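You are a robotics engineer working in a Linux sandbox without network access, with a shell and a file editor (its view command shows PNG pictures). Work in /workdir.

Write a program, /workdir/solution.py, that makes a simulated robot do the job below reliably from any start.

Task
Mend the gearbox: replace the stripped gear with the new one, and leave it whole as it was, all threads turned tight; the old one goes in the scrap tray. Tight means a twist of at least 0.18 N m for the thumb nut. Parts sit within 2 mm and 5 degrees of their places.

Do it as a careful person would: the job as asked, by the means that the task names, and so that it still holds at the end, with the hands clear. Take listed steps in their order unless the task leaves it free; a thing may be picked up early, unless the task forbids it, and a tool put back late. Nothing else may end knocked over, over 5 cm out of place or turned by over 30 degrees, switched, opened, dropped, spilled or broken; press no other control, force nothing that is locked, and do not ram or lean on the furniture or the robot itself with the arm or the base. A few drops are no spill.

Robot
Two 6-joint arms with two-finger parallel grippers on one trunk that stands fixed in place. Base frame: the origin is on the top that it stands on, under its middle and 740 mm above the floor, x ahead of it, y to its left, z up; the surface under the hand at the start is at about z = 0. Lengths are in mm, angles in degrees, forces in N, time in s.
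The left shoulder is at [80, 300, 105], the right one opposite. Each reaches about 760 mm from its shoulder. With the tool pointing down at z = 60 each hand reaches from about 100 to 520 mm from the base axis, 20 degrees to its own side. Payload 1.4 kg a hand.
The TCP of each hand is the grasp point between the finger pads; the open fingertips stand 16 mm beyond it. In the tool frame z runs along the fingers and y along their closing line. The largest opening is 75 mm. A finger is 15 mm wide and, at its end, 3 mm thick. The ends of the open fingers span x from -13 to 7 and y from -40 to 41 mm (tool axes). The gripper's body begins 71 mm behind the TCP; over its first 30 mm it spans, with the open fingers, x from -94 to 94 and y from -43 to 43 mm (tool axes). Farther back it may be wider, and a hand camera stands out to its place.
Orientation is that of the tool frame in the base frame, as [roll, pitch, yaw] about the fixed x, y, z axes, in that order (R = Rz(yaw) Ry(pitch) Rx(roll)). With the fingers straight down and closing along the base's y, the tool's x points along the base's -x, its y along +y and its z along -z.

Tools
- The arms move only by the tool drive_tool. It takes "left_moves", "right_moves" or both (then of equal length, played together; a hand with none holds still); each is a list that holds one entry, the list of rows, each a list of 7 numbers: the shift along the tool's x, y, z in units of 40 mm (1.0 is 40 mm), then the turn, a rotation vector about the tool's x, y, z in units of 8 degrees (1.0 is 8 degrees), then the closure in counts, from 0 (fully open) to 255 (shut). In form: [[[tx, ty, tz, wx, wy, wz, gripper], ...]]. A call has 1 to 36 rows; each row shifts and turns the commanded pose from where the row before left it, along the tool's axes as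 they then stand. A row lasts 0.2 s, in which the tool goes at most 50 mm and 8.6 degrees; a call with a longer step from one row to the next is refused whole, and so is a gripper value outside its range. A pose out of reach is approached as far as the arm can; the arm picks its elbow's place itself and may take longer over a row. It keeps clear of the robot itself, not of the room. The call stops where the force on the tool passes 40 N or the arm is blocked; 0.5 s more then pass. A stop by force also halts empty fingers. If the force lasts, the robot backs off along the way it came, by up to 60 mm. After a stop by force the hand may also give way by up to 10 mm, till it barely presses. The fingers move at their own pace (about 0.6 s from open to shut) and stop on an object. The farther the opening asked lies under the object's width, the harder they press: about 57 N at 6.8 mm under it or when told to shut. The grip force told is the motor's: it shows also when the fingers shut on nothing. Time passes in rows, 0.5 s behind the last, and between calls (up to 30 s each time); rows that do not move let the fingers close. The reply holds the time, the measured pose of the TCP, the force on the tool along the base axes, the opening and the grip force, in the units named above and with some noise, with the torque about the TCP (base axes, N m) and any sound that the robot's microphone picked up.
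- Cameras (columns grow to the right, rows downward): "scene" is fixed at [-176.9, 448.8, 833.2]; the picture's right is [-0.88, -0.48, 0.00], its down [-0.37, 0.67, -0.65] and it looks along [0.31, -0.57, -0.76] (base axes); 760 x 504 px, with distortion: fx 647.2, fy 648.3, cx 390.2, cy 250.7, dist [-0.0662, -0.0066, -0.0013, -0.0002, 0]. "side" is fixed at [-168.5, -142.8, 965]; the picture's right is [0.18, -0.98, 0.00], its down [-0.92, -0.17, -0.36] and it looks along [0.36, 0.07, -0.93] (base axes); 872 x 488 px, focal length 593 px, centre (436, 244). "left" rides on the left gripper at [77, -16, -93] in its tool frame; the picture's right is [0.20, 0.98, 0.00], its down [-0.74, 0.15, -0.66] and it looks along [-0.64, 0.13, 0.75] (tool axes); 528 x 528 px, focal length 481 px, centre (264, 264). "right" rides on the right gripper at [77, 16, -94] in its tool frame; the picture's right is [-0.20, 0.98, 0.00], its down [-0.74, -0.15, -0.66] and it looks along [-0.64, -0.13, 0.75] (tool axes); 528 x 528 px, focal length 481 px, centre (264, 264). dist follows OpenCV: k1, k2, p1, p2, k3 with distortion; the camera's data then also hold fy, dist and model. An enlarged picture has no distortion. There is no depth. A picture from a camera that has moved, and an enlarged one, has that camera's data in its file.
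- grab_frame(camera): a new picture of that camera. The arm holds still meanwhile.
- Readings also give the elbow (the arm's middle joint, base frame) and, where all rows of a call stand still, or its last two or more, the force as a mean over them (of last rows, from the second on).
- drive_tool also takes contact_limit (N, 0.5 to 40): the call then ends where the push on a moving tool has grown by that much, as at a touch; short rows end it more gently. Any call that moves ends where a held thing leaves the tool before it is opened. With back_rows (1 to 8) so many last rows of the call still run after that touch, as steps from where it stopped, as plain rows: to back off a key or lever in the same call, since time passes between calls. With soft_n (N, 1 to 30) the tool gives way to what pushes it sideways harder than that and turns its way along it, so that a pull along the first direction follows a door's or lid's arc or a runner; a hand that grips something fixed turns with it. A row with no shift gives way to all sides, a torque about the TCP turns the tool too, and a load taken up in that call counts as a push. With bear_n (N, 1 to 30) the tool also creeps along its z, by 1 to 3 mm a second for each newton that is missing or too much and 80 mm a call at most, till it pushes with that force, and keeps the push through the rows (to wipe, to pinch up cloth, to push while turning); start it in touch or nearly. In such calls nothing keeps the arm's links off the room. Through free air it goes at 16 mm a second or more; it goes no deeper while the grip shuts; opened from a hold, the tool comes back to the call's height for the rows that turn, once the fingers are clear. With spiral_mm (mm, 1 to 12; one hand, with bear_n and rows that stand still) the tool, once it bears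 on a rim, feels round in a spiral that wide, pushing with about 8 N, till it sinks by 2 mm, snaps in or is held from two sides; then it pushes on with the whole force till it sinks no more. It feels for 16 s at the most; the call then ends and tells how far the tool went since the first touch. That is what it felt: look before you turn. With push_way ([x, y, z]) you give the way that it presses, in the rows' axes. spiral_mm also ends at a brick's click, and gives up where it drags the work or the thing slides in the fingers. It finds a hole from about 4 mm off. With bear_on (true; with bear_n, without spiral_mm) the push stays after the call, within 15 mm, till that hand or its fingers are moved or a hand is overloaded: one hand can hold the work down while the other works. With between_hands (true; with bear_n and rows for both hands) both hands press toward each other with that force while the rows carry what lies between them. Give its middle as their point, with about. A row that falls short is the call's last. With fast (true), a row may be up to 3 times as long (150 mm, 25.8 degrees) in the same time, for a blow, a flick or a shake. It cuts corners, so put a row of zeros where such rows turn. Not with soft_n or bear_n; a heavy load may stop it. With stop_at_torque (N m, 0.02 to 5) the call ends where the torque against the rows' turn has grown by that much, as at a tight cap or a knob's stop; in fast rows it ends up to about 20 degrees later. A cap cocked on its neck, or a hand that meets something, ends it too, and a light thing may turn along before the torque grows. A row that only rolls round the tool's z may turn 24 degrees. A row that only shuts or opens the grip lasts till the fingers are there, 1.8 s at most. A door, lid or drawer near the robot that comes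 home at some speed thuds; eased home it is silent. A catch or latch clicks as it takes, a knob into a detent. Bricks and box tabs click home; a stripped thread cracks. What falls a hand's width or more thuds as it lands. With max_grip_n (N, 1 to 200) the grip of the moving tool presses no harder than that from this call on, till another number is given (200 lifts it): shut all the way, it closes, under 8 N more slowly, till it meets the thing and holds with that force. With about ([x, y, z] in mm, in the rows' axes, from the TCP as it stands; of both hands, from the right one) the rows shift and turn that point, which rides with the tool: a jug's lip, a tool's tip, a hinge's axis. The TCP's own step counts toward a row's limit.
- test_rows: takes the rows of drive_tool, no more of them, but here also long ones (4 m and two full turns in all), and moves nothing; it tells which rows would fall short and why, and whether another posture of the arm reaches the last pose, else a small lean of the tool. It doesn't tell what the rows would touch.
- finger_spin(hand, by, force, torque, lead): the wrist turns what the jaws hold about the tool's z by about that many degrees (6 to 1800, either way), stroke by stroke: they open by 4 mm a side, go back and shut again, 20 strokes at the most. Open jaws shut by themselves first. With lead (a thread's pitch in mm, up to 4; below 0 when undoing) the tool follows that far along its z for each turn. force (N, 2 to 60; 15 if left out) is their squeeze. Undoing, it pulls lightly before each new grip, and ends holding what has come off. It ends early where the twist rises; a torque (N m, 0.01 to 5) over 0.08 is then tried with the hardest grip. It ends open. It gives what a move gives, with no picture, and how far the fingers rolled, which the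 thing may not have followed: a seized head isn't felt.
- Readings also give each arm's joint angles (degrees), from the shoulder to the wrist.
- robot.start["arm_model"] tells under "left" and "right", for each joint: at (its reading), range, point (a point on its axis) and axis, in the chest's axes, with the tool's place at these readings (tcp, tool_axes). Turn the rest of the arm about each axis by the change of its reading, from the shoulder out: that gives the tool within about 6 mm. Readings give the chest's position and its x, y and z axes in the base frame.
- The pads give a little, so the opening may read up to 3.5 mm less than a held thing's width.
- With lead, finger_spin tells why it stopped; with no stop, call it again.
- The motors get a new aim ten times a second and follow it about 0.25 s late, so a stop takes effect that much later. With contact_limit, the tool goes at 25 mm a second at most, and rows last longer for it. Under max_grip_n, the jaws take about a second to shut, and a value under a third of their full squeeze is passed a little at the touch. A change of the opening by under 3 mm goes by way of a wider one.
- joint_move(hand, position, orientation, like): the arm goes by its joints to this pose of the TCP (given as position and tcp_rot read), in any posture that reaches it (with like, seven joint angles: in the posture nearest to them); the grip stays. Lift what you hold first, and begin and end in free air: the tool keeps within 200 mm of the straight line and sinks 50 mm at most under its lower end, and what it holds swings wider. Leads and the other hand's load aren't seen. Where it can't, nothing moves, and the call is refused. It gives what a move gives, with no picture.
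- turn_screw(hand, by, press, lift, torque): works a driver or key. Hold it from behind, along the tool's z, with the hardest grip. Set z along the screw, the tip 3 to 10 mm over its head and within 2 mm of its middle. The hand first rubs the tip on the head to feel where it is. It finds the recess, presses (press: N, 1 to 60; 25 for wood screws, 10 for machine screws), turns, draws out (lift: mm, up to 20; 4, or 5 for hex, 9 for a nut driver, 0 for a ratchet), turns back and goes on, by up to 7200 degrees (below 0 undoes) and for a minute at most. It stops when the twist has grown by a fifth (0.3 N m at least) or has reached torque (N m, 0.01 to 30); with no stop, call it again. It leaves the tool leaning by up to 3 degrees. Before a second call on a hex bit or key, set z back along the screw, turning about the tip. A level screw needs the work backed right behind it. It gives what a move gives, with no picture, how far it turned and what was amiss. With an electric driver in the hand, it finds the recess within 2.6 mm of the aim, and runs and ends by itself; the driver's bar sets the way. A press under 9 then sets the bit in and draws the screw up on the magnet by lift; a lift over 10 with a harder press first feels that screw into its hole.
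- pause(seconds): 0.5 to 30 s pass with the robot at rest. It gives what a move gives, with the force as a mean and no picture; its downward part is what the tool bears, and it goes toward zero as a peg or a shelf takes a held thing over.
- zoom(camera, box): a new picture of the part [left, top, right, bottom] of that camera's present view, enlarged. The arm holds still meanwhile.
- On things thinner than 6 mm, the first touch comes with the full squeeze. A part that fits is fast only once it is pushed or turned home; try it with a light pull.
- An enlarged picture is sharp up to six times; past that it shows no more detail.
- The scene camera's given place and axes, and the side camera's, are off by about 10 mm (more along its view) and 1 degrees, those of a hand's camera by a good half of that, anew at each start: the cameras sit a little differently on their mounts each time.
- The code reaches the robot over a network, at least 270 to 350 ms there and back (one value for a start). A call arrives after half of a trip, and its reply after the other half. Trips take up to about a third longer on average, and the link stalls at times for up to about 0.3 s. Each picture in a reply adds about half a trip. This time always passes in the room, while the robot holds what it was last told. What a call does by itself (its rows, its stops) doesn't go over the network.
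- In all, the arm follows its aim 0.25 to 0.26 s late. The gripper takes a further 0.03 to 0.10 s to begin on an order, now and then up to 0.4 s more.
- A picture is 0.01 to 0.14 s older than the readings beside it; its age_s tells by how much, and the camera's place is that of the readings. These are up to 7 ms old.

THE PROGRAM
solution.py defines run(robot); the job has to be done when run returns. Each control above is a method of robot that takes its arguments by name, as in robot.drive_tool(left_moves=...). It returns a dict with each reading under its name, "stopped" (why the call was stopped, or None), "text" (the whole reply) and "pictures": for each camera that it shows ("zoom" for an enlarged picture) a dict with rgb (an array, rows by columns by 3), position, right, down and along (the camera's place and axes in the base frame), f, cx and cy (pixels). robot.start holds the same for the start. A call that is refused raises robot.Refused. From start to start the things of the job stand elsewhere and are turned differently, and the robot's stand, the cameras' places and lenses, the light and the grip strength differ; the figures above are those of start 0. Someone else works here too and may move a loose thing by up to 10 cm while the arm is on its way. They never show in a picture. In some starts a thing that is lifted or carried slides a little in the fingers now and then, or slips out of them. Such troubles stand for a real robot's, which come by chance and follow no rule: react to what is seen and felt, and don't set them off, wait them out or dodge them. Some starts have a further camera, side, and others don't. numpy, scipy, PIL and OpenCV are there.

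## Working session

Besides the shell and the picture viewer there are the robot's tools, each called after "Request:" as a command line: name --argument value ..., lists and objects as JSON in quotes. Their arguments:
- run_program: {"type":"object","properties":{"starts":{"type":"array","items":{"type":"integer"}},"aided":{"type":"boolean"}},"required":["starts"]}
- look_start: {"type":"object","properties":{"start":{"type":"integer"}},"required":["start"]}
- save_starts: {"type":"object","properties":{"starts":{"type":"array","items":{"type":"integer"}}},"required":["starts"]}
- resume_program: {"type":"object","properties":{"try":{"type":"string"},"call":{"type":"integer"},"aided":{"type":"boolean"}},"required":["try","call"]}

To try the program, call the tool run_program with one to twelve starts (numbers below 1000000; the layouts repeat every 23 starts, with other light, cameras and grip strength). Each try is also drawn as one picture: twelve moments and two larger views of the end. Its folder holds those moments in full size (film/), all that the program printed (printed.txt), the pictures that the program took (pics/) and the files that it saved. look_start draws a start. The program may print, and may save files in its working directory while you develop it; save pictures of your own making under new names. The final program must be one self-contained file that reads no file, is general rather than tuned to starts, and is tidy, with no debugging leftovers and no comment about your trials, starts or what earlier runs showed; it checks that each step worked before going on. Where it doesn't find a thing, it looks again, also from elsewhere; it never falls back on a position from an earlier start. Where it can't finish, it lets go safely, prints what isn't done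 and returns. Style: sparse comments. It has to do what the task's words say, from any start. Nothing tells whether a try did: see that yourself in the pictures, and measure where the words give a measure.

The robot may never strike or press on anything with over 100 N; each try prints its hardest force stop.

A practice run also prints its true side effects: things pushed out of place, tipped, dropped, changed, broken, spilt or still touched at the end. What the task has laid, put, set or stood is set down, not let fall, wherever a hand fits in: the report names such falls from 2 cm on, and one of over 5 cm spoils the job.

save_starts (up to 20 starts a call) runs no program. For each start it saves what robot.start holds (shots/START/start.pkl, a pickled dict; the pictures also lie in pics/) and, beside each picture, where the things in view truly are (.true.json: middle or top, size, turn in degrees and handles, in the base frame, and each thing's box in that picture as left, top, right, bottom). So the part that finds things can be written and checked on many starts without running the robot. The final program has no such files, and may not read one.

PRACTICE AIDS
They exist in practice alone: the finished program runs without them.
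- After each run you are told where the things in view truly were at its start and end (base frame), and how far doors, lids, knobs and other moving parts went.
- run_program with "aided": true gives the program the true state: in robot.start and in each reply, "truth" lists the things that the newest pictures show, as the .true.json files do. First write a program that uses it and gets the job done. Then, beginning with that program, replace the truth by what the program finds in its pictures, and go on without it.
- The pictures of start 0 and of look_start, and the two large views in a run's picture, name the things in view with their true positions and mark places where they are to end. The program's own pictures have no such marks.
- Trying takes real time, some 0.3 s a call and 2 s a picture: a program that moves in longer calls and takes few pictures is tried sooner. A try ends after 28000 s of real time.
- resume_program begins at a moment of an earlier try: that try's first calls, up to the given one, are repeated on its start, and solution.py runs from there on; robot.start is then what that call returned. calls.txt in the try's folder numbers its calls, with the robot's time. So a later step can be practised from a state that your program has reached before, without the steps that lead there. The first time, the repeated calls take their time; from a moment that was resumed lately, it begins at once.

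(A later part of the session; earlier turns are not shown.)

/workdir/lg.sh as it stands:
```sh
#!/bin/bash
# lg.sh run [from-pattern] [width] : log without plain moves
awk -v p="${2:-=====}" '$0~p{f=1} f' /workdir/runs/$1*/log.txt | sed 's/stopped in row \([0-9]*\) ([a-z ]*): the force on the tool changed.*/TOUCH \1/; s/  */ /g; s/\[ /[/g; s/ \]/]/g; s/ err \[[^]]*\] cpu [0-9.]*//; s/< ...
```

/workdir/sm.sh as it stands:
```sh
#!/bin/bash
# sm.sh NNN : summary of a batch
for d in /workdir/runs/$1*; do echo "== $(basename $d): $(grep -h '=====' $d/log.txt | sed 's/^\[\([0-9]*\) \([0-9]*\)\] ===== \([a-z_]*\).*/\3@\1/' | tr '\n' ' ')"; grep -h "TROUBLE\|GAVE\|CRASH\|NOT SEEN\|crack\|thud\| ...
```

Request:
run_program --starts '[231,233,248,251,252,245,235,236,237,230,238,247]'

```text
start 231: the program ran to its end; ended at 842 s after 593 calls; force stops 0; side effects: none; picture: runs/028_start231/film.png
truly, at the start (base frame, mm): wrist gearbox middle [311.0, -164.0, 46.0], turned -91.0 degrees; steel pinion middle [312.0, -129.0, 56.0], turned -76.0 degrees; output gear middle [311.0, -210.0, 56.0], turned -82.0 degrees; new gear middle [133.0, -152.0, 10.0], turned -124.0 degrees; clear cover middle [311.0, -164.0, 76.0], turned -91.0 degrees; thumb nut middle [311.0, -164.0, 93.0], turned -91.0 degrees; stripped gear middle [311.0, -164.0, 56.0], turned -91.0 degrees; scrap tray top [210.0, 180.0, 4.0], turned -90.0 degrees; lid middle [525.0, 240.0, 153.0], turned -80.0 degrees; penetrating oil can middle [525.0, 240.0, 81.0], turned -80.0 degrees; spacer sleeve middle [260.0, 290.0, 15.0], turned -80.0 degrees; leaflet middle [478.0, -80.0, 133.0], turned -86.0 degrees; scrap tray middle [210.0, 180.0, 15.0], turned -90.0 degrees;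 parts bin middle [525.0, -510.0, 63.0], turned -90.0 degrees
truly, at the end (base frame, mm): wrist gearbox middle [311.0, -164.0, 46.0], turned -91.0 degrees; steel pinion middle [312.0, -129.0, 56.0], turned -74.0 degrees; output gear middle [311.0, -210.0, 56.0], turned -80.0 degrees; new gear middle [312.0, -164.0, 56.0], turned -46.0 degrees; clear cover middle [312.0, -164.0, 76.0], turned -91.0 degrees; thumb nut middle [311.0, -164.0, 93.0], turned -99.0 degrees; stripped gear middle [210.0, 181.0, 14.0], turned -170.0 degrees; scrap tray top [210.0, 180.0, 4.0], turned -90.0 degrees; spacer sleeve middle [260.0, 290.0, 15.0], turned -80.0 degrees; scrap tray middle [210.0, 180.0, 15.0], turned -90.0 degrees; parts bin middle [525.0, -510.0, 63.0], turned -90.0 degrees; lid middle [525.0, 240.0, 153.0], turned -80.0 degrees; penetrating oil can middle [525.0, 240.0, 81.0], turned -80.0 degrees; leaflet middle [478.0, -80.0, 133.0], turned -86.0 degrees

start 233: the program ran to its end; ended at 655 s after 438 calls; force stops 0; side effects: none; picture: runs/028_start233/film.png
truly, at the start (base frame, mm): wrist gearbox middle [157.0, 97.0, 46.0], turned -60.0 degrees; steel pinion middle [139.0, 128.0, 56.0], turned -45.0 degrees; output gear middle [180.0, 58.0, 56.0], turned -51.0 degrees; new gear middle [82.0, -162.0, 10.0], turned 87.0 degrees; clear cover middle [157.0, 97.0, 76.0], turned -60.0 degrees; thumb nut middle [157.0, 97.0, 93.0], turned -60.0 degrees; stripped gear middle [157.0, 97.0, 56.0], turned -60.0 degrees; scrap tray top [210.0, 380.0, 4.0], turned -90.0 degrees; parts bin middle [525.0, -310.0, 63.0], turned -90.0 degrees; scrap tray middle [210.0, 380.0, 15.0], turned -90.0 degrees; spacer sleeve middle [260.0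, 490.0, 15.0], turned -80.0 degrees; lid middle [525.0, 440.0, 153.0], turned -80.0 degrees; penetrating oil can middle [525.0, 440.0, 81.0], turned -80.0 degrees; leaflet middle [414.0, 38.0, 133.0], turned -89.0 degrees; parts bin middle [525.0, -690.0, 63.0], turned -87.0 degrees
truly, at the end (base frame, mm): wrist gearbox middle [157.0, 97.0, 46.0], turned -60.0 degrees; steel pinion middle [140.0, 127.0, 56.0], turned -45.0 degrees; output gear middle [180.0, 57.0, 56.0], turned -51.0 degrees; new gear middle [157.0, 97.0, 56.0], turned 120.0 degrees; clear cover middle [157.0, 96.0, 76.0], turned -60.0 degrees; thumb nut middle [157.0, 97.0, 93.0], turned -34.0 degrees; stripped gear middle [208.0, 381.0, 14.0], turned 127.0 degrees; scrap tray top [210.0, 380.0, 4.0], turned -90.0 degrees; scrap tray middle [210.0, 380.0, 15.0], turned -90.0 degrees; spacer sleeve middle [260.0, 490.0, 15.0], turned -80.0 degrees; lid middle [525.0, 440.0, 153.0], turned -80.0 degrees; penetrating oil can middle [525.0, 440.0, 81.0], turned -80.0 degrees; parts bin middle [525.0, -310.0, 63.0], turned -90.0 degrees; knurled nut middle [245.0, -758.0, 7.0], turned -90.0 degrees; knurled nut middle [245.0, -814.0, 7.0], turned -90.0 degrees; brass roller middle [120.0, -815.0, 19.0], turned -90.0 degrees

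start 248: the program ran to its end; ended at 742 s after 480 calls; force stops 0; side effects: none; picture: runs/028_start248/film.png
truly, at the start (base frame, mm): wrist gearbox middle [239.0, -34.0, 46.0], turned -150.0 degrees; steel pinion middle [270.0, -16.0, 56.0], turned -135.0 degrees; output gear middle [200.0, -57.0, 56.0], turned -141.0 degrees; new gear middle [25.0, -89.0, 10.0], turned -120.0 degrees; clear cover middle [239.0, -34.0, 76.0], turned -150.0 degrees; thumb nut middle [239.0, -34.0, 93.0], turned -150.0 degrees; stripped gear middle [239.0, -34.0, 56.0], turned -150.0 degrees; scrap tray top [210.0, 180.0, 4.0], turned -90.0 degrees; lid middle [525.0, 240.0, 153.0], turned -80.0 degrees; penetrating oil can middle [525.0, 240.0, 81.0], turned -80.0 degrees; spacer sleeve middle [260.0, 290.0, 15.0], turned -80.0 degrees; leaflet middle [504.0, -137.0, 133.0], turned -82.0 degrees; scrap tray middle [210.0, 180.0, 15.0], turned -90.0 degrees; parts bin middle [525.0, -510.0, 63.0], turned -90.0 degrees
truly, at the end (base frame, mm): wrist gearbox middle [236.0, -31.0, 46.0], turned -154.0 degrees; steel pinion middle [268.0, -15.0, 56.0], turned -140.0 degrees; output gear middle [196.0, -51.0, 56.0], turned -145.0 degrees; new gear middle [237.0, -31.0, 56.0], turned 5.0 degrees; clear cover middle [236.0, -31.0, 76.0], turned -154.0 degrees; thumb nut middle [236.0, -31.0, 93.0], turned -54.0 degrees; stripped gear middle [208.0, 182.0, 14.0], turned -71.0 degrees; scrap tray top [210.0, 180.0, 4.0], turned -90.0 degrees; spacer sleeve middle [260.0, 290.0, 15.0], turned -80.0 degrees; scrap tray middle [210.0, 180.0, 15.0], turned -90.0 degrees; parts bin middle [525.0, -510.0, 63.0], turned -90.0 degrees; lid middle [525.0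, 240.0, 153.0], turned -80.0 degrees; penetrating oil can middle [525.0, 240.0, 81.0], turned -80.0 degrees; leaflet middle [504.0, -137.0, 133.0], turned -82.0 degrees

start 251: the program ran to its end; ended at 664 s after 442 calls; force stops 0; side effects: none; picture: runs/028_start251/film.png
truly, at the start (base frame, mm): wrist gearbox middle [88.0, -137.0, 46.0], turned -27.0 degrees; steel pinion middle [57.0, -121.0, 56.0], turned -12.0 degrees; output gear middle [129.0, -157.0, 56.0], turned -18.0 degrees; new gear middle [234.0, -27.0, 10.0], turned -89.0 degrees; clear cover middle [88.0, -137.0, 76.0], turned -27.0 degrees; thumb nut middle [88.0, -137.0, 93.0], turned -27.0 degrees; stripped gear middle [88.0, -137.0, 56.0], turned -27.0 degrees; scrap tray top [210.0, 180.0, 4.0], turned -90.0 degrees; lid middle [525.0, 240.0, 153.0], turned -80.0 degrees; penetrating oil can middle [525.0, 240.0, 81.0], turned -80.0 degrees; spacer sleeve middle [260.0, 290.0, 15.0], turned -80.0 degrees; scrap tray middle [210.0, 180.0, 15.0], turned -90.0 degrees; leaflet middle [432.0, -52.0, 133.0], turned -89.0 degrees; parts bin middle [525.0, -510.0, 63.0], turned -90.0 degrees
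truly, at the end (base frame, mm): wrist gearbox middle [89.0, -136.0, 46.0], turned -27.0 degrees; steel pinion middle [57.0, -120.0, 56.0], turned -12.0 degrees; output gear middle [129.0, -157.0, 56.0], turned -18.0 degrees; new gear middle [89.0, -136.0, 56.0], turned -163.0 degrees; clear cover middle [89.0, -136.0, 76.0], turned -28.0 degrees; thumb nut middle [89.0, -136.0, 93.0], turned 63.0 degrees; stripped gear middle [212.0, 178.0, 14.0], turned -150.0 degrees; scrap tray top [210.0, 180.0, 4.0], turned -90.0 degrees; spacer sleeve middle [260.0, 290.0, 15.0], turned -80.0 degrees; scrap tray middle [210.0, 180.0, 15.0], turned -90.0 degrees; parts bin middle [525.0, -510.0, 63.0], turned -90.0 degrees; lid middle [525.0, 240.0, 153.0], turned -80.0 degrees; penetrating oil can middle [525.0, 240.0, 81.0], turned -80.0 degrees; leaflet middle [432.0, -52.0, 133.0], turned -89.0 degrees

start 252: the program ran to its end; ended at 609 s after 397 calls; force stops 0; side effects: none; picture: runs/028_start252/film.png
truly, at the start (base frame, mm): wrist gearbox middle [144.0, -101.0, 46.0], turned -119.0 degrees; steel pinion middle [161.0, -70.0, 56.0], turned -104.0 degrees; output gear middle [122.0, -141.0, 56.0], turned -110.0 degrees; new gear middle [-24.0, -279.0, 10.0], turned 173.0 degrees; clear cover middle [144.0, -101.0, 76.0], turned -119.0 degrees; thumb nut middle [144.0, -101.0, 93.0], turned -119.0 degrees; stripped gear middle [144.0, -101.0, 56.0], turned -119.0 degrees; scrap tray top [160.0, 130.0, 4.0], turned -90.0 degrees; lid middle [475.0, 190.0, 153.0], turned -80.0 degrees; penetrating oil can middle [475.0, 190.0, 81.0], turned -80.0 degrees; leaflet middle [438.0, -215.0, 133.0], turned -83.0 degrees; spacer sleeve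 middle [210.0, 240.0, 15.0], turned -80.0 degrees; scrap tray middle [160.0, 130.0, 15.0], turned -90.0 degrees; parts bin middle [475.0, -560.0, 63.0], turned -90.0 degrees
truly, at the end (base frame, mm): wrist gearbox middle [144.0, -101.0, 46.0], turned -119.0 degrees; steel pinion middle [161.0, -70.0, 56.0], turned -104.0 degrees; output gear middle [122.0, -141.0, 56.0], turned -110.0 degrees; new gear middle [144.0, -101.0, 56.0], turned -74.0 degrees; clear cover middle [144.0, -101.0, 76.0], turned -119.0 degrees; thumb nut middle [144.0, -101.0, 93.0], turned -148.0 degrees; stripped gear middle [160.0, 133.0, 14.0], turned 131.0 degrees; scrap tray top [160.0, 130.0, 4.0], turned -90.0 degrees; spacer sleeve middle [210.0, 240.0, 15.0], turned -80.0 degrees; leaflet middle [438.0, -215.0, 133.0], turned -83.0 degrees; parts bin middle [475.0, -560.0, 63.0], turned -90.0 degrees; scrap tray middle [160.0, 130.0, 15.0], turned -90.0 degrees; lid middle [475.0, 190.0, 153.0], turned -80.0 degrees; penetrating oil can middle [475.0, 190.0, 81.0], turned -80.0 degrees

start 245: the program ran to its end; ended at 647 s after 420 calls; force stops 0; side effects: none; picture: runs/028_start245/film.png
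truly, at the start (base frame, mm): wrist gearbox middle [134.0, 120.0, 46.0], turned -9.0 degrees; steel pinion middle [99.0, 126.0, 56.0], turned 6.0 degrees; output gear middle [179.0, 113.0, 56.0], turned 0.0 degrees; new gear middle [155.0, -113.0, 10.0], turned -144.0 degrees; clear cover middle [134.0, 120.0, 76.0], turned -9.0 degrees; thumb nut middle [134.0, 120.0, 93.0], turned -9.0 degrees; stripped gear middle [134.0, 120.0, 56.0], turned -9.0 degrees; scrap tray top [210.0, 380.0, 4.0], turned -90.0 degrees; lid middle [525.0, 440.0, 153.0], turned -80.0 degrees; parts bin middle [525.0, -310.0, 63.0], turned -90.0 degrees; penetrating oil can middle [525.0, 440.0, 81.0], turned -80.0 degrees; spacer sleeve middle [260.0, 490.0, 15.0], turned -80.0 degrees; scrap tray middle [210.0, 380.0, 15.0], turned -90.0 degrees; leaflet middle [405.0, 98.0, 133.0], turned -84.0 degrees
truly, at the end (base frame, mm): wrist gearbox middle [134.0, 120.0, 46.0], turned -9.0 degrees; steel pinion middle [99.0, 126.0, 56.0], turned 6.0 degrees; output gear middle [179.0, 113.0, 56.0], turned 0.0 degrees; new gear middle [134.0, 120.0, 56.0], turned -99.0 degrees; clear cover middle [134.0, 120.0, 76.0], turned -9.0 degrees; thumb nut middle [134.0, 120.0, 93.0], turned 110.0 degrees; stripped gear middle [204.0, 382.0, 14.0], turned 150.0 degrees; scrap tray top [210.0, 380.0, 4.0], turned -90.0 degrees; scrap tray middle [210.0, 380.0, 15.0], turned -90.0 degrees; spacer sleeve middle [260.0, 490.0, 15.0], turned -80.0 degrees; lid middle [525.0, 440.0, 153.0], turned -80.0 degrees; penetrating oil can middle [525.0, 440.0, 81.0], turned -80.0 degrees; parts bin middle [525.0, -310.0, 63.0], turned -90.0 degrees; knurled nut middle [245.0, -758.0, 7.0], turned -90.0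 degrees; leaflet middle [405.0, 98.0, 133.0], turned -84.0 degrees; knurled nut middle [245.0, -814.0, 7.0], turned -90.0 degrees

start 235: the program ran to its end; ended at 385 s after 275 calls; force stops 0; side effects: none; picture: runs/028_start235/film.png
truly, at the start (base frame, mm): wrist gearbox middle [297.0, -442.0, 46.0], turned -92.0 degrees; steel pinion middle [298.0, -407.0, 56.0], turned -77.0 degrees; output gear middle [295.0, -487.0, 56.0], turned -83.0 degrees; new gear middle [78.0, -109.0, 10.0], turned -63.0 degrees; clear cover middle [297.0, -442.0, 76.0], turned -92.0 degrees; thumb nut middle [297.0, -442.0, 93.0], turned -92.0 degrees; stripped gear middle [297.0, -442.0, 56.0], turned -92.0 degrees; scrap tray top [206.0, -81.0, 4.0], turned -92.0 degrees; leaflet middle [456.0, -255.0, 133.0], turned -91.0 degrees; lid middle [525.0, 140.0, 153.0], turned -80.0 degrees; spacer sleeve middle [260.0, 190.0, 15.0], turned -80.0 degrees; penetrating oil can middle [525.0, 140.0, 81.0], turned -80.0 degrees; scrap tray middle [206.0, -81.0, 15.0], turned -92.0 degrees; parts bin middle [525.0, 630.0, 63.0], turned -93.0 degrees; parts bin middle [525.0, -610.0, 63.0], turned -90.0 degrees
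truly, at the end (base frame, mm): wrist gearbox middle [297.0, -442.0, 46.0], turned -92.0 degrees; steel pinion middle [298.0, -407.0, 56.0], turned -77.0 degrees; output gear middle [295.0, -487.0, 56.0], turned -83.0 degrees; new gear middle [78.0, -109.0, 10.0], turned -63.0 degrees; clear cover middle [297.0, -442.0, 76.0], turned -92.0 degrees; thumb nut middle [44.0, -500.0, 9.0], turned -97.0 degrees; stripped gear middle [297.0, -442.0, 56.0], turned -92.0 degrees; scrap tray top [206.0, -81.0, 4.0], turned -92.0 degrees; spacer sleeve middle [260.0, 190.0, 15.0], turned -80.0 degrees; leaflet middle [456.0, -255.0, 133.0], turned -91.0 degrees; scrap tray middle [206.0, -81.0, 15.0], turned -92.0 degrees; parts bin middle [525.0, -610.0, 63.0], turned -90.0 degrees; parts bin middle [525.0, 630.0, 63.0], turned -93.0 degrees; lid middle [525.0, 140.0, 153.0], turned -80.0 degrees; penetrating oil can middle [525.0, 140.0, 81.0], turned -80.0 degrees
GAVE UP the thumb nut met something on its way down

start 236: the program ran to its end; ended at 708 s after 471 calls; force stops 0; side effects: none; picture: runs/028_start236/film.png
truly, at the start (base frame, mm): wrist gearbox middle [193.0, -111.0, 46.0], turned -90.0 degrees; steel pinion middle [193.0, -75.0, 56.0], turned -75.0 degrees; output gear middle [193.0, -156.0, 56.0], turned -81.0 degrees; new gear middle [32.0, -151.0, 10.0], turned -60.0 degrees; clear cover middle [193.0, -111.0, 76.0], turned -90.0 degrees; thumb nut middle [193.0, -111.0, 93.0], turned -90.0 degrees; stripped gear middle [193.0, -111.0, 56.0], turned -90.0 degrees; scrap tray top [210.0, 180.0, 4.0], turned -90.0 degrees; lid middle [525.0, 240.0, 153.0], turned -80.0 degrees; penetrating oil can middle [525.0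, 240.0, 81.0], turned -80.0 degrees; spacer sleeve middle [260.0, 290.0, 15.0], turned -80.0 degrees; parts bin middle [525.0, -510.0, 63.0], turned -90.0 degrees; scrap tray middle [210.0, 180.0, 15.0], turned -90.0 degrees; leaflet middle [406.0, -81.0, 133.0], turned -96.0 degrees
truly, at the end (base frame, mm): wrist gearbox middle [193.0, -110.0, 46.0], turned -90.0 degrees; steel pinion middle [193.0, -75.0, 56.0], turned -75.0 degrees; output gear middle [193.0, -156.0, 56.0], turned -82.0 degrees; new gear middle [193.0, -110.0, 56.0], turned -22.0 degrees; clear cover middle [193.0, -111.0, 76.0], turned -90.0 degrees; thumb nut middle [193.0, -110.0, 93.0], turned -26.0 degrees; stripped gear middle [212.0, 180.0, 14.0], turned 90.0 degrees; scrap tray top [210.0, 180.0, 4.0], turned -90.0 degrees; spacer sleeve middle [260.0, 290.0, 15.0], turned -80.0 degrees; scrap tray middle [210.0, 180.0, 15.0], turned -90.0 degrees; parts bin middle [525.0, -510.0, 63.0], turned -90.0 degrees; lid middle [525.0, 240.0, 153.0], turned -80.0 degrees; penetrating oil can middle [525.0, 240.0, 81.0], turned -80.0 degrees; leaflet middle [406.0, -81.0, 133.0], turned -96.0 degrees

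start 237: the program ran to its end; ended at 732 s after 464 calls; force stops 0; side effects: none; picture: runs/028_start237/film.png
truly, at the start (base frame, mm): wrist gearbox middle [206.0, -102.0, 46.0], turned -20.0 degrees; steel pinion middle [173.0, -89.0, 56.0], turned -5.0 degrees; output gear middle [249.0, -117.0, 56.0], turned -11.0 degrees; new gear middle [229.0, -250.0, 10.0], turned 95.0 degrees; clear cover middle [206.0, -102.0, 76.0], turned -20.0 degrees; thumb nut middle [206.0, -102.0, 93.0], turned -20.0 degrees; stripped gear middle [206.0, -102.0, 56.0], turned -20.0 degrees; scrap tray top [210.0, 130.0, 4.0], turned -90.0 degrees; lid middle [525.0, 190.0, 153.0], turned -80.0 degrees; penetrating oil can middle [525.0, 190.0, 81.0], turned -80.0 degrees; spacer sleeve middle [260.0, 240.0, 15.0], turned -80.0 degrees; leaflet middle [476.0, -196.0, 133.0], turned -92.0 degrees; scrap tray middle [210.0, 130.0, 15.0], turned -90.0 degrees; parts bin middle [525.0, -560.0, 63.0], turned -90.0 degrees; parts bin middle [525.0, 680.0, 63.0], turned -93.0 degrees
truly, at the end (base frame, mm): wrist gearbox middle [206.0, -102.0, 46.0], turned -21.0 degrees; steel pinion middle [173.0, -89.0, 56.0], turned -5.0 degrees; output gear middle [248.0, -118.0, 56.0], turned -12.0 degrees; new gear middle [206.0, -102.0, 56.0], turned -133.0 degrees; clear cover middle [206.0, -102.0, 76.0], turned -21.0 degrees; thumb nut middle [206.0, -102.0, 93.0], turned 23.0 degrees; stripped gear middle [208.0, 134.0, 14.0], turned -89.0 degrees; scrap tray top [210.0, 130.0, 4.0], turned -90.0 degrees; spacer sleeve middle [260.0, 240.0, 15.0], turned -80.0 degrees; scrap tray middle [210.0, 130.0, 15.0], turned -90.0 degrees; leaflet middle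 [476.0, -196.0, 133.0], turned -92.0 degrees; parts bin middle [525.0, -560.0, 63.0], turned -90.0 degrees; lid middle [525.0, 190.0, 153.0], turned -80.0 degrees; penetrating oil can middle [525.0, 190.0, 81.0], turned -80.0 degrees; parts bin middle [525.0, 680.0, 63.0], turned -93.0 degrees

start 230: the program ran to its end; ended at 597 s after 398 calls; force stops 0; side effects: none; picture: runs/028_start230/film.png
truly, at the start (base frame, mm): wrist gearbox middle [114.0, -74.0, 46.0], turned -97.0 degrees; steel pinion middle [119.0, -39.0, 56.0], turned -82.0 degrees; output gear middle [108.0, -119.0, 56.0], turned -88.0 degrees; new gear middle [249.0, -51.0, 10.0], turned 44.0 degrees; clear cover middle [114.0, -74.0, 76.0], turned -97.0 degrees; thumb nut middle [114.0, -74.0, 93.0], turned -97.0 degrees; stripped gear middle [114.0, -74.0, 56.0], turned -97.0 degrees; scrap tray top [210.0, 180.0, 4.0], turned -90.0 degrees; lid middle [525.0, 240.0, 153.0], turned -80.0 degrees; penetrating oil can middle [525.0, 240.0, 81.0], turned -80.0 degrees; spacer sleeve middle [260.0, 290.0, 15.0], turned -80.0 degrees; leaflet middle [425.0, -148.0, 133.0], turned -92.0 degrees; scrap tray middle [210.0, 180.0, 15.0], turned -90.0 degrees; parts bin middle [525.0, -510.0, 63.0], turned -90.0 degrees
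truly, at the end (base frame, mm): wrist gearbox middle [117.0, -73.0, 46.0], turned -99.0 degrees; steel pinion middle [122.0, -38.0, 56.0], turned -84.0 degrees; output gear middle [110.0, -118.0, 56.0], turned -90.0 degrees; new gear middle [117.0, -74.0, 56.0], turned -54.0 degrees; clear cover middle [116.0, -74.0, 76.0], turned -99.0 degrees; thumb nut middle [117.0, -73.0, 93.0], turned 63.0 degrees; stripped gear middle [212.0, 173.0, 14.0], turned -89.0 degrees; scrap tray top [210.0, 180.0, 4.0], turned -90.0 degrees; spacer sleeve middle [260.0, 290.0, 15.0], turned -80.0 degrees; scrap tray middle [210.0, 180.0, 15.0], turned -90.0 degrees; parts bin middle [525.0, -510.0, 63.0], turned -90.0 degrees; lid middle [525.0, 240.0, 153.0], turned -80.0 degrees; leaflet middle [425.0, -148.0, 133.0], turned -92.0 degrees; penetrating oil can middle [525.0, 240.0, 81.0], turned -80.0 degrees

start 238: the program ran to its end; ended at 656 s after 415 calls; force stops 0; side effects: none; picture: runs/028_start238/film.png
truly, at the start (base frame, mm): wrist gearbox middle [152.0, -78.0, 46.0], turned -26.0 degrees; steel pinion middle [120.0, -62.0, 56.0], turned -11.0 degrees; output gear middle [193.0, -97.0, 56.0], turned -17.0 degrees; new gear middle [201.0, -399.0, 10.0], turned 121.0 degrees; clear cover middle [152.0, -78.0, 76.0], turned -26.0 degrees; thumb nut middle [152.0, -78.0, 93.0], turned -26.0 degrees; stripped gear middle [152.0, -78.0, 56.0], turned -26.0 degrees; scrap tray top [210.0, 180.0, 4.0], turned -90.0 degrees; lid middle [525.0, 240.0, 153.0], turned -80.0 degrees; penetrating oil can middle [525.0, 240.0, 81.0], turned -80.0 degrees; spacer sleeve middle [260.0, 290.0, 15.0], turned -80.0 degrees; scrap tray middle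 [210.0, 180.0, 15.0], turned -90.0 degrees; leaflet middle [471.0, -85.0, 133.0], turned -85.0 degrees; parts bin middle [525.0, -510.0, 63.0], turned -90.0 degrees
truly, at the end (base frame, mm): wrist gearbox middle [155.0, -72.0, 46.0], turned -32.0 degrees; steel pinion middle [125.0, -54.0, 56.0], turned -17.0 degrees; output gear middle [193.0, -96.0, 56.0], turned -23.0 degrees; clear cover middle [155.0, -73.0, 76.0], turned -32.0 degrees; thumb nut middle [155.0, -72.0, 93.0], turned -32.0 degrees; stripped gear middle [209.0, 180.0, 14.0], turned -90.0 degrees; scrap tray top [210.0, 180.0, 4.0], turned -90.0 degrees; spacer sleeve middle [260.0, 290.0, 15.0], turned -80.0 degrees; scrap tray middle [210.0, 180.0, 15.0], turned -90.0 degrees; parts bin middle [525.0, -510.0, 63.0], turned -90.0 degrees; lid middle [525.0, 240.0, 153.0], turned -80.0 degrees; penetrating oil can middle [525.0, 240.0, 81.0], turned -80.0 degrees; leaflet middle [471.0, -85.0, 133.0], turned -85.0 degrees

start 247: the program ran to its end; ended at 630 s after 406 calls; force stops 0; side effects: none; picture: runs/028_start247/film.png
truly, at the start (base frame, mm): wrist gearbox middle [213.0, 117.0, 46.0], turned -31.0 degrees; steel pinion middle [182.0, 136.0, 56.0], turned -16.0 degrees; output gear middle [251.0, 94.0, 56.0], turned -22.0 degrees; new gear middle [58.0, -83.0, 10.0], turned 39.0 degrees; clear cover middle [213.0, 117.0, 76.0], turned -31.0 degrees; thumb nut middle [213.0, 117.0, 93.0], turned -31.0 degrees; stripped gear middle [213.0, 117.0, 56.0], turned -31.0 degrees; scrap tray top [210.0, 380.0, 4.0], turned -90.0 degrees; parts bin middle [525.0, -310.0, 63.0], turned -90.0 degrees; lid middle [525.0, 440.0, 153.0], turned -80.0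 degrees; penetrating oil can middle [525.0, 440.0, 81.0], turned -80.0 degrees; scrap tray middle [210.0, 380.0, 15.0], turned -90.0 degrees; spacer sleeve middle [260.0, 490.0, 15.0], turned -80.0 degrees; leaflet middle [475.0, 11.0, 133.0], turned -80.0 degrees; parts bin middle [525.0, -690.0, 63.0], turned -87.0 degrees
truly, at the end (base frame, mm): wrist gearbox middle [213.0, 117.0, 46.0], turned -31.0 degrees; steel pinion middle [182.0, 136.0, 56.0], turned -16.0 degrees; output gear middle [252.0, 94.0, 56.0], turned -22.0 degrees; new gear middle [213.0, 117.0, 56.0], turned 14.0 degrees; clear cover middle [213.0, 118.0, 76.0], turned -31.0 degrees; thumb nut middle [213.0, 117.0, 93.0], turned 5.0 degrees; stripped gear middle [206.0, 379.0, 14.0], turned 128.0 degrees; scrap tray top [210.0, 380.0, 4.0], turned -90.0 degrees; scrap tray middle [210.0, 380.0, 15.0], turned -90.0 degrees; spacer sleeve middle [260.0, 490.0, 15.0], turned -80.0 degrees; lid middle [525.0, 440.0, 153.0], turned -80.0 degrees; penetrating oil can middle [525.0, 440.0, 81.0], turned -80.0 degrees; parts bin middle [525.0, -310.0, 63.0], turned -90.0 degrees; knurled nut middle [245.0, -758.0, 7.0], turned -90.0 degrees; knurled nut middle [245.0, -814.0, 7.0], turned -90.0 degrees; parts bin middle [525.0, -690.0, 63.0], turned -87.0 degrees
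```

```bash
cd /workdir; ./sm.sh 028 7 | grep -v "Moved the" | sed 's/survey@0 //; s/check_box.*//; s/remove_//g'
```

```text
== 028_start230: nut@22 cover@122 scrap_old_gear@141 fit_new_gear@197 fit_cover@238 fit_nut@267 
[117 191] TROUBLE Slipped the thumb nut slipped out of the fingers drive<follow<travel<approach<go
   W80.2 W70.1 T0.107 T0.217 T0.293 T0.257 
== 028_start231: nut@22 cover@198 scrap_old_gear@219 fit_new_gear@287 fit_cover@332 fit_nut@366 
   W64.8 W80.8 T0.153 T0.237 T0.233 T0.287 T0.337 
== 028_start233: nut@22 cover@129 scrap_old_gear@152 fit_new_gear@183 fit_cover@256 fit_nut@294 
   W91.2 W91.5 T0.127 T0.177 T0.283 T0.333 
== 028_start235: nut@22 
[35 41] TROUBLE Bumped the right arm was stopped: out of reach drive<follow<settle<grip_nut<straddle_nut
[220 314] TROUBLE Trouble the thumb nut met something on its way down set_down<lay_aside<put_aside<nut
[227 322] TROUBLE Trouble the thumb nut met something on its way down set_down<lay_aside<put_aside<nut
[234 331] TROUBLE Trouble the thumb nut met something on its way down set_down<lay_aside<put_aside<nut
[241 340] TROUBLE Trouble the thumb nut met something on its way down set_down<lay_aside<put_aside<nut
[248 348] TROUBLE Trouble the thumb nut met something on its way down set_down<lay_aside<put_aside<nut
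[255 357] TROUBLE Trouble the thumb nut met something on its way down set_down<lay_aside<put_aside<nut
   
== 028_start236: nut@22 cover@115 scrap_old_gear@135 fit_new_gear@198 fit_cover@243 fit_nut@316 
[214 327] look r new gear NOT SEEN 0.4
[258 383] TROUBLE Slipped the cover slipped out of the fingers drive<follow<travel<approach<go
[278 408] TROUBLE Slipped the cover slipped out of the fingers drive<follow<travel<approach<go
[332 485] TROUBLE Slipped the thumb nut slipped out of the fingers drive<follow<travel<approach<go
   W80.6 T0.137 T0.2 T0.233 T0.293 
== 028_start237: nut@22 cover@121 scrap_old_gear@143 fit_new_gear@202 fit_cover@240 fit_nut@276 
   W80.1 W80.1 W80.2 W69.0 W89.9 W89.9 W89.9 T0.117 T0.133 T0.183 T0.203 T0.36 T0.41 
== 028_start238: nut@22 cover@127 scrap_old_gear@149 fit_new_gear@215 fit_cover@250 fit_nut@275 
[144 240] TROUBLE Slipped the cover slipped out of the fingers drive<follow<travel<approach<go
   T0.13 T0.2 T0.243 T0.257 
== 028_start245: nut@22 cover@131 scrap_old_gear@154 fit_new_gear@185 fit_cover@235 fit_nut@277 
   W79.9 W80.0 W91.2 W91.2 W80.1 T0.103 T0.187 T0.23 T0.287 T0.307 
== 028_start247: nut@22 cover@124 scrap_old_gear@146 fit_new_gear@176 fit_cover@227 fit_nut@267 
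   W80.3 W80.4 W80.4 W80.4 T0.147 T0.17 T0.243 T0.35 T0.383 
== 028_start248: nut@22 cover@118 scrap_old_gear@140 fit_new_gear@203 fit_cover@250 fit_nut@278 
[345 526] TROUBLE Trouble the thumb nut does not take the thread start_nut<fit_nut
   W89.5 W79.5 W90.2 W89.9 W89.9 T0.107 T0.173 T0.18 T0.207 T0.3 T0.367 
== 028_start251: nut@22 cover@125 scrap_old_gear@145 fit_new_gear@211 fit_cover@254 fit_nut@299 
[266 396] TROUBLE Slipped the cover slipped out of the fingers drive<follow<pick_up<fetch<fit
[267 397] TROUBLE Bumped the right arm was stopped: stopped in row 1 (right hand): the held thing left the tool; the commanded pose is now t
   T0.133 T0.173 T0.247 T0.313 T0.283 
== 028_start252: nut@22 cover@117 scrap_old_gear@137 fit_new_gear@176 fit_cover@239 fit_nut@265 
   T0.183 T0.227 T0.303 T0.313 
```

```bash
cd /workdir && ./lg.sh 028_start235 "^.2[2-3] " 300 | grep "ranked\|out of reach" | head -5;  ./lg.sh 028_start235 "^.21[2-9] " 330 | head -26; tail -22 runs/028_start235/log.txt | sed 's/  */ /g' | cut -c1-170
```

```text
[23 25] ranked r 39 [3. 3. 3.3 3.9] [-46. 2. 102. 75. 89. 73.] cpu 0.2
[35 41] r settle<grip_nut 2 p [293.1 -461.8 122.1] F [0.6 -0.7 0.4] Tz -0.03 w 48.1 0.1 right hand out of reach, approached as far as the arm can: row 1 (row 1: joint 6 at its end (1 is at the shoulder); short by 6.0 m
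[35 41] TROUBLE Bumped the right arm was stopped: out of reach drive<follow<settle<grip_nut<straddle_nut
[36 42] ranked r 42 [3.8 4.4 4.6 5.5] [-40. 4. 100. 73. 92. 66.] cpu 0.3
[214 304] ranked r 37 [1.8 1.8 1.9 1.9] [-96. -3. 120. 59. 91. -7.] cpu 0.0
[212 303] r feel<comes_off<unscrew 6 contact_limit=5.0 p [298.5 -453. 117.6] F [-0.9 0.9 -0.1] Tz -0.03 w 30.7 57.0
[213 304] r feel<draw_up<unscrew 1 contact_limit=9.0 p [300.1 -454.4 120.9] F [0.7 -0.5 -0.5] Tz -0.02 w 30.7 57.2
[214 304] grip thumb nut [-0.3 -0.3 -21.6 0.5 0.7 42.5]
[214 304] spots (0.4, 150.0, -530.0) (0.4, 130.0, -530.0) (0.5, 150.0, -560.0)
[214 304] spots (1.3, 110.0, 20.0) (1.4, 210.0, -220.0) (1.6, 30.0, -510.0)
[214 304] ranked r 37 [1.8 1.8 1.9 1.9] [-96. -3. 120. 59. 91. -7.] cpu 0.0
[215 304] route z 117 112 82 76 71 66 85 79 73 67 worst 0.0 cpu 0.2
[217 309] r travel<approach<go 12 p [29.8 -521.5 64.5] F [0.4 -0.9 -0.2] Tz 0.01 w 30.7 57.3
[218 310] r set_down<lay_aside<put_aside 2 p [28.6 -521.1 43.5] F [-0.1 0.4 0.9] Tz -0.01 w 30.7 57.8
[219 312] r feel<set_down<lay_aside 11 contact_limit=4.0 p [27.9 -520. 34.1] F [-0.4 0.2 -0.2] Tz 0.0 w 29.8 53.8 TOUCH 6
[220 314] r feel<set_down<lay_aside 8 contact_limit=4.0 p [27.8 -519.8 33.9] F [0.9 -0.3 0.] Tz 0.02 w 29.8 53.5 TOUCH 2
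[220 314] TROUBLE Trouble the thumb nut met something on its way down set_down<lay_aside<put_aside<remove_nut<attempt
[221 315] r rise<back_off<attempt 3 p [27.6 -520.5 58.7] F [1. 0.3 -0.3] Tz -0.01 w 29.8 52.9
[221 315] spots (0.4, 150.0, -530.0) (0.4, 130.0, -530.0) (0.5, 150.0, -560.0)
[221 315] spots (1.3, 110.0, 20.0) (1.4, 210.0, -220.0) (1.6, 30.0, -510.0)
[221 315] ranked r 37 [1.8 1.9 1.9 2.] [-92. -4. 121. 59. 91. -24.] cpu 0.0
[222 315] route z 63 67 worst 0.0 cpu 0.0
[224 318] r travel<approach<go 3 p [30. -519.6 67.2] F [0.9 0.9 -0.5] Tz 0.0 w 29.8 53.5
[225 319] r set_down<lay_aside<put_aside 2 p [29.5 -518.4 44.7] F [-0.2 -0.4 0.3] Tz -0.03 w 29.8 53.4
[226 321] r feel<set_down<lay_aside 11 contact_limit=4.0 p [29. -517.7 34.3] F [0. 0.2 0.4] Tz 0.02 w 29.8 53.5 TOUCH 6
[227 322] r feel<set_down<lay_aside 8 contact_limit=4.0 p [29.2 -517.5 34.2] F [-0.8 0.3 -0.1] Tz 0.0 w 29.8 54.1 TOUCH 2
[227 322] TROUBLE Trouble the thumb nut met something on its way down set_down<lay_aside<put_aside<remove_nut<attempt
[228 324] r rise<back_off<attempt 3 p [28.6 -518.9 59.3] F [0.4 0.2 0.] Tz -0.05 w 29.8 53.6
[228 324] spots (0.4, 150.0, -530.0) (0.4, 130.0, -530.0) (0.5, 150.0, -560.0)
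[228 324] spots (1.3, 110.0, 20.0) (1.4, 210.0, -220.0) (1.6, 30.0, -510.0)
[228 324] ranked r 37 [1.9 1.9 2. 2.] [-99. -3. 120. 59. 91. 9.] cpu 0.1
[260 364] r set_down<lay_aside<put_aside 2 p [ 26.1 -524.1 43.8] F [-0.2 -0.8 0.5] Tz 0.0 w 29.8 53.4
[261 366] r feel<set_down<lay_aside 11 contact_limit=4.0 p [ 25.4 -523.5 33.9] F [-0.4 0.4 0.2] Tz 0.02 w 29.8 53.6 stopped in row 5 (right hand): the force on the tool c
[262 368] r feel<set_down<lay_aside 8 contact_limit=4.0 p [ 25.7 -523.2 33.8] F [-0.5 0.4 -0.2] Tz -0.02 w 29.8 53.7 stopped in row 2 (right hand): the force on the tool 
[262 368] TROUBLE Trouble the thumb nut met something on its way down set_down<lay_aside<put_aside<remove_nut<attempt<run
[262 368] TROUBLE Trouble the thumb nut met something on its way down attempt<run<<module><_run_code<_run_module_as_main
[262 368] GAVE UP the thumb nut met something on its way down
[263 369] r rise<back_off<let_go 3 p [ 25.9 -523.9 58.5] F [ 0.8 0.4 -0.2] Tz 0.02 w 29.8 53.9
[263 369] spots (0.4, 150.0, -530.0) (0.4, 130.0, -530.0) (0.5, 150.0, -560.0)
[263 369] spots (1.3, 110.0, 20.0) (1.4, 210.0, -220.0) (1.6, 30.0, -510.0)
[263 369] ranked r 37 [2.2 2.3 2.4 2.4] [-105. -5. 123. 59. 92. 43.] cpu 0.0
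[264 369] route z 63 67 worst 0.0 cpu 0.0
[266 371] r travel<approach<go 3 p [ 23.3 -523.6 66.2] F [ 1.1 -0.2 -0.1] Tz 0.02 w 29.8 54.4
[267 372] r set_down<lay_aside<let_go 2 p [ 25.8 -522.9 44.5] F [ 0.2 -0.5 0.1] Tz 0.0 w 29.8 53.8
[268 374] r feel<set_down<lay_aside 12 contact_limit=4.0 p [ 25.3 -522.9 33.9] F [0.5 0. 0.2] Tz -0.04 w 29.8 54.0 stopped in row 6 (right hand): the force on the tool ch
[269 376] r feel<set_down<lay_aside 8 contact_limit=4.0 p [ 24.6 -522.7 33.6] F [0.5 0.4 0.2] Tz -0.01 w 29.8 53.5 stopped in row 2 (right hand): the force on the tool ch
[269 376] TROUBLE Trouble the thumb nut met something on its way down set_down<lay_aside<let_go<run<<module><_run_code
[270 377] r feel<let_go<run 12 contact_limit=4.0 p [ 24.8 -522.6 33.5] F [ 0.9 -0.9 -0.3] Tz 0.0 w 29.8 53.7 stopped in row 2 (right hand): the force on the tool changed 
[271 379] r open<let_go<run<<module> 1 p [ 23.9 -522.7 33.7] F [-0.6 -0.1 0. ] Tz 0.0 w 43.8 0.0
[272 380] r rise<let_go<run 4 p [ 24. -522.6 75.4] F [ 0.2 -0.3 -0.8] Tz 0.01 w 43.8 0.0
[272 380] ranked r 1 [0.2] [-40. -15. 105. 78. 90. -0.] cpu 0.0
[273 380] route z 87 97 108 119 130 141 152 164 175 worst 0.0 cpu 0.1
[275 385] r travel<approach<park 14 p [ 217. -430.4 173.4] F [ 0.7 -0.2 -0.4] Tz 0.01 w 43.8 0.0
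```

```bash
cd /workdir && ./lg.sh 028_start248 "^.29[2-9] " 130 | grep -v "route\|settle" | head -64
```

```text
[293 434] r travel<approach<go 7 p [242. -35.3 126.4] F [-1. -1.2 -0.1] Tz -0.03 w 30.7 54.3
[294 434] grip thumb nut [1.3 -0.4 -18.8 0. 1.4 -120.1]
[294 434] look r gearbox [246.8 -32.5 0.1 0.1 0. -148.9] 0.86 sits [-1.8 -2.7 108.3 0.3 0.2 118.7]
[298 440] grip thumb nut [2.6 -0.7 -19.5 -4.5 2.3 -120.]
[298 440] look r gearbox [246.6 -32.1 -0. -0.2 -0. -149.] 0.85 sits [0.1 0.7 94.6 -2.9 3.7 -165.9]
[302 444] grip thumb nut [2.8 -0.8 -19.7 -4.8 2.3 -120.]
[302 444] look r gearbox [246.6 -32.4 0.1 -0.1 0. -149.] 0.86 sits [0.6 1.2 94.1 -0.4 -0.2 -166.1]
[305 449] r feel<start_nut<fit_nut 7 contact_limit=3.0 p [243.4 -39.6 107.9] F [0.4 -0.5 -0.6] Tz -0.03 w 30.8 54.0 TOUCH 6
[306 453] r turn_nut<start_nut<fit_nut<attempt 15 fast=False bear_n=3 p [240. -40.5 109.7] F [0.2 1.4 6.] Tz 0.0 w 30.8 53.7
[307 455] r feel<comes_off<start_nut 6 contact_limit=5.0 p [242. -39.1 114.7] F [0.1 1.6 -0.3] Tz 0.0 w 30.8 54.0
[308 455] grip thumb nut [1.7 -0.4 -18.7 -1.9 1.4 -120.]
[308 455] look r gearbox [246.2 -33.6 -0.1 0. 0.2 -149.] 0.85 sits [0.1 0.3 95.8 -2.9 -0.8 93.8]
[310 460] grip thumb nut [3. -0.7 -19.4 -6.3 2.2 -120.]
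[310 460] look r gearbox [245.8 -32.7 -0.1 -0.2 -0. -149.] 0.84 sits [0.9 1.3 94.1 -3.2 3. -166.3]
[314 464] grip thumb nut [3.2 -0.7 -19.5 -6.7 2.3 -120.]
[314 464] look r gearbox [245.6 -33. -0.1 -0.2 -0.1 -149.] 0.88 sits [0.5 1.2 94.7 -0.5 -0.2 -166.]
[316 468] r feel<start_nut<fit_nut 7 contact_limit=3.0 p [243.8 -38.5 108.1] F [-0.4 -0.6 0.] Tz -0.01 w 30.8 54.2 TOUCH 6
[317 472] r wriggle<start_nut<fit_nut 17 bear_n=3 p [245.2 -39.5 107.8] F [0.2 1.3 4.9] Tz -0.03 w 30.8 54.3
[317 472] WRIGGLE 90.2 1.6 [-1.3 1.3 89.9 0.2 -0.2 -166.2]
[318 476] r turn_nut<start_nut<fit_nut<attempt 15 fast=False bear_n=3 p [239.8 -41. 109.8] F [-1.2 -0.4 3.] Tz 0.07 w 30.8 54.3
[319 478] r feel<comes_off<start_nut 6 contact_limit=5.0 p [241. -38.6 115.4] F [-0.3 -0.4 0.4] Tz 0.03 w 30.8 53.7
[320 478] grip thumb nut [1.8 -0.5 -18.7 -2.1 1.3 -120.]
[320 478] look r gearbox [245.6 -34.4 -0. 0.2 0.1 -149.] 0.85 sits [1.4 -0.7 96.2 -4.9 -2. 94.]
[324 485] grip thumb nut [3.1 -0.7 -19.4 -6.4 2.2 -120.]
[324 485] look r gearbox [246.1 -33.7 0. -0.2 -0. -149.2] 0.85 sits [1. 1.4 93.9 -3. 3.7 -165.8]
[327 488] grip thumb nut [3.3 -0.7 -19.5 -6.9 2. -120.]
[327 488] look r gearbox [245.4 -33.7 -0.1 -0.1 -0. -149.1] 0.86 sits [-0.1 1.5 95.1 -0.6 0.2 -166.1]
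[329 492] r feel<start_nut<fit_nut 7 contact_limit=3.0 p [243.5 -39.5 107.9] F [0. -0.5 -0.7] Tz 0.03 w 30.8 53.9 TOUCH 5
[330 496] r wriggle<start_nut<fit_nut 17 bear_n=3 p [244.7 -39.7 108.] F [0. 1.4 4.] Tz -0.02 w 30.8 53.5
[330 496] WRIGGLE 89.9 2.2 [-0.7 1. 90. 0.4 -0.3 -166.2]
[331 500] r turn_nut<start_nut<fit_nut<attempt 15 fast=False bear_n=3 p [239.9 -40.5 110.] F [-1.2 -1.6 2.3] Tz 0.01 w 30.8 54.2
[332 502] r feel<comes_off<start_nut 6 contact_limit=5.0 p [242.2 -39. 115.4] F [-0.5 0.2 0.] Tz -0.02 w 30.8 54.3
[333 502] grip thumb nut [2. -0.4 -18.8 -2.2 0.9 -120.]
[333 502] look r gearbox [245.8 -34.4 -0. 0.3 0.1 -149.1] 0.85 sits [0.8 0. 96.2 -5.1 -1.8 94.3]
[336 508] grip thumb nut [3.3 -0.6 -19.6 -6.6 1.8 -119.9]
[336 508] look r gearbox [246.3 -34.1 0.1 -0.1 -0.1 -149.2] 0.85 sits [0. 0.4 94.1 -3.1 3.6 -165.7]
[340 512] grip thumb nut [3.4 -0.7 -19.6 -7. 1.9 -120.]
[340 512] look r gearbox [245.5 -34.2 -0. -0.1 -0.1 -149.2] 0.87 sits [-0.8 1.4 94.7 -0.5 -0.2 -166.1]
[342 516] r feel<start_nut<fit_nut 7 contact_limit=3.0 p [243.8 -39.7 108.] F [0.3 0. -0.3] Tz 0.01 w 30.8 54.4 TOUCH 6
[343 520] r wriggle<start_nut<fit_nut 17 bear_n=3 p [244.8 -40.1 107.7] F [-0.4 2. 2.5] Tz 0.03 w 30.8 54.4
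[343 520] WRIGGLE 89.9 2.8 [-0.7 1. 89.6 0.6 -0.2 -166.2]
[344 524] r turn_nut<start_nut<fit_nut<attempt 15 fast=False bear_n=3 p [239.7 -40.8 109.8] F [-0.2 0.6 4.8] Tz 0.01 w 30.8 54.4
[345 526] r feel<comes_off<start_nut 6 contact_limit=5.0 p [241.3 -38.4 115.] F [-0.4 -0.7 -0.9] Tz 0.0 w 30.8 53.8
[345 526] TROUBLE Trouble the thumb nut does not take the thread start_nut<fit_nut<attempt
[346 527] r feel<draw_up<back_off 1 contact_limit=9.0 p [241.5 -40.6 118.7] F [-1.2 -0.5 -0.3] Tz -0.01 w 30.8 53.7
[347 527] grip thumb nut [2. -0.3 -18.8 -2.2 0.7 -120.]
[347 527] ranked r 42 [0.4 0.5 0.6 0.7] [60. 20. 81. 82. 91. -39.] cpu 0.2
[350 530] r travel<approach<go 5 p [242.5 -42.1 125.5] F [0.4 -1.4 -0.1] Tz -0.04 w 30.8 53.9
[351 530] grip thumb nut [1.6 -0.3 -18.6 -1.7 0.7 -120.]
[351 530] look r gearbox [244.7 -33.3 -0. 0.3 0. -148.7] 0.89 sits [1.3 3. 107.6 0.5 -0.6 128.4]
[355 537] grip thumb nut [3.3 -0.7 -19.6 -6.6 1.8 -119.9]
[355 537] look r gearbox [245.3 -33.5 0. -0.2 -0.1 -149.] 0.87 sits [1.4 -0.6 92.8 -4.1 3.3 -155.3]
[359 541] grip thumb nut [3. -0.7 -19.4 -5.8 2.3 -120.]
[359 541] look r gearbox [244.9 -33.7 -0. -0.2 -0. -148.9] 0.9 sits [-0.5 1.2 95.4 0.9 -0.4 -155.9]
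[362 546] r feel<start_nut<fit_nut 8 contact_limit=3.0 p [242.6 -37.2 106.5] F [-0.4 -1.3 -0.6] Tz 0.02 w 30.8 54.1 TOUCH 7
[363 550] r turn_nut<start_nut<fit_nut<attempt 15 fast=False bear_n=3 p [242.1 -39.6 108.] F [0. 0.9 3.3] Tz 0.06 w 30.8 54.1
[364 551] r feel<comes_off<start_nut 6 contact_limit=5.0 p [242.1 -39.6 108.3] F [-0.9 0.6 0.3] Tz 0.03 w 30.8 53.8 TOUCH 4
[365 553] r feel<comes_off<start_nut 6 contact_limit=7.0 p [242.2 -39.6 108.4] F [-0.2 2.6 1.6] Tz -0.03 w 30.8 54.2 TOUCH 3
[366 554] r open<start_nut<fit_nut<attempt 1 p [242.2 -39.6 108.4] F [-0.7 0.2 0.] Tz -0.01 w 47.9 0.1
[367 555] r rise<start_nut<fit_nut 2 p [241.1 -39.7 127.1] F [0.8 0. -0.2] Tz 0.02 w 47.9 0.0
[367 555] ranked r 42 [0.4 0.4 0.4 0.6] [59. 20. 82. 80. 90. -31.] cpu 0.2
[370 558] r travel<approach<go 2 contact_limit=12 p [242.7 -38.6 125.9] F [0.6 0. 0.7] Tz 0.0 w 47.9 0.1
[371 558] look r gearbox [244.5 -33.3 -0.4 0.2 -0.2 -148.7] 0.86
[372 561] r straddle_nut<tighten<fit_nut 10 p [240.8 -37.8 127.4] F [0.5 0.2 -0.5] Tz -0.01 w 47.9 0.1
```

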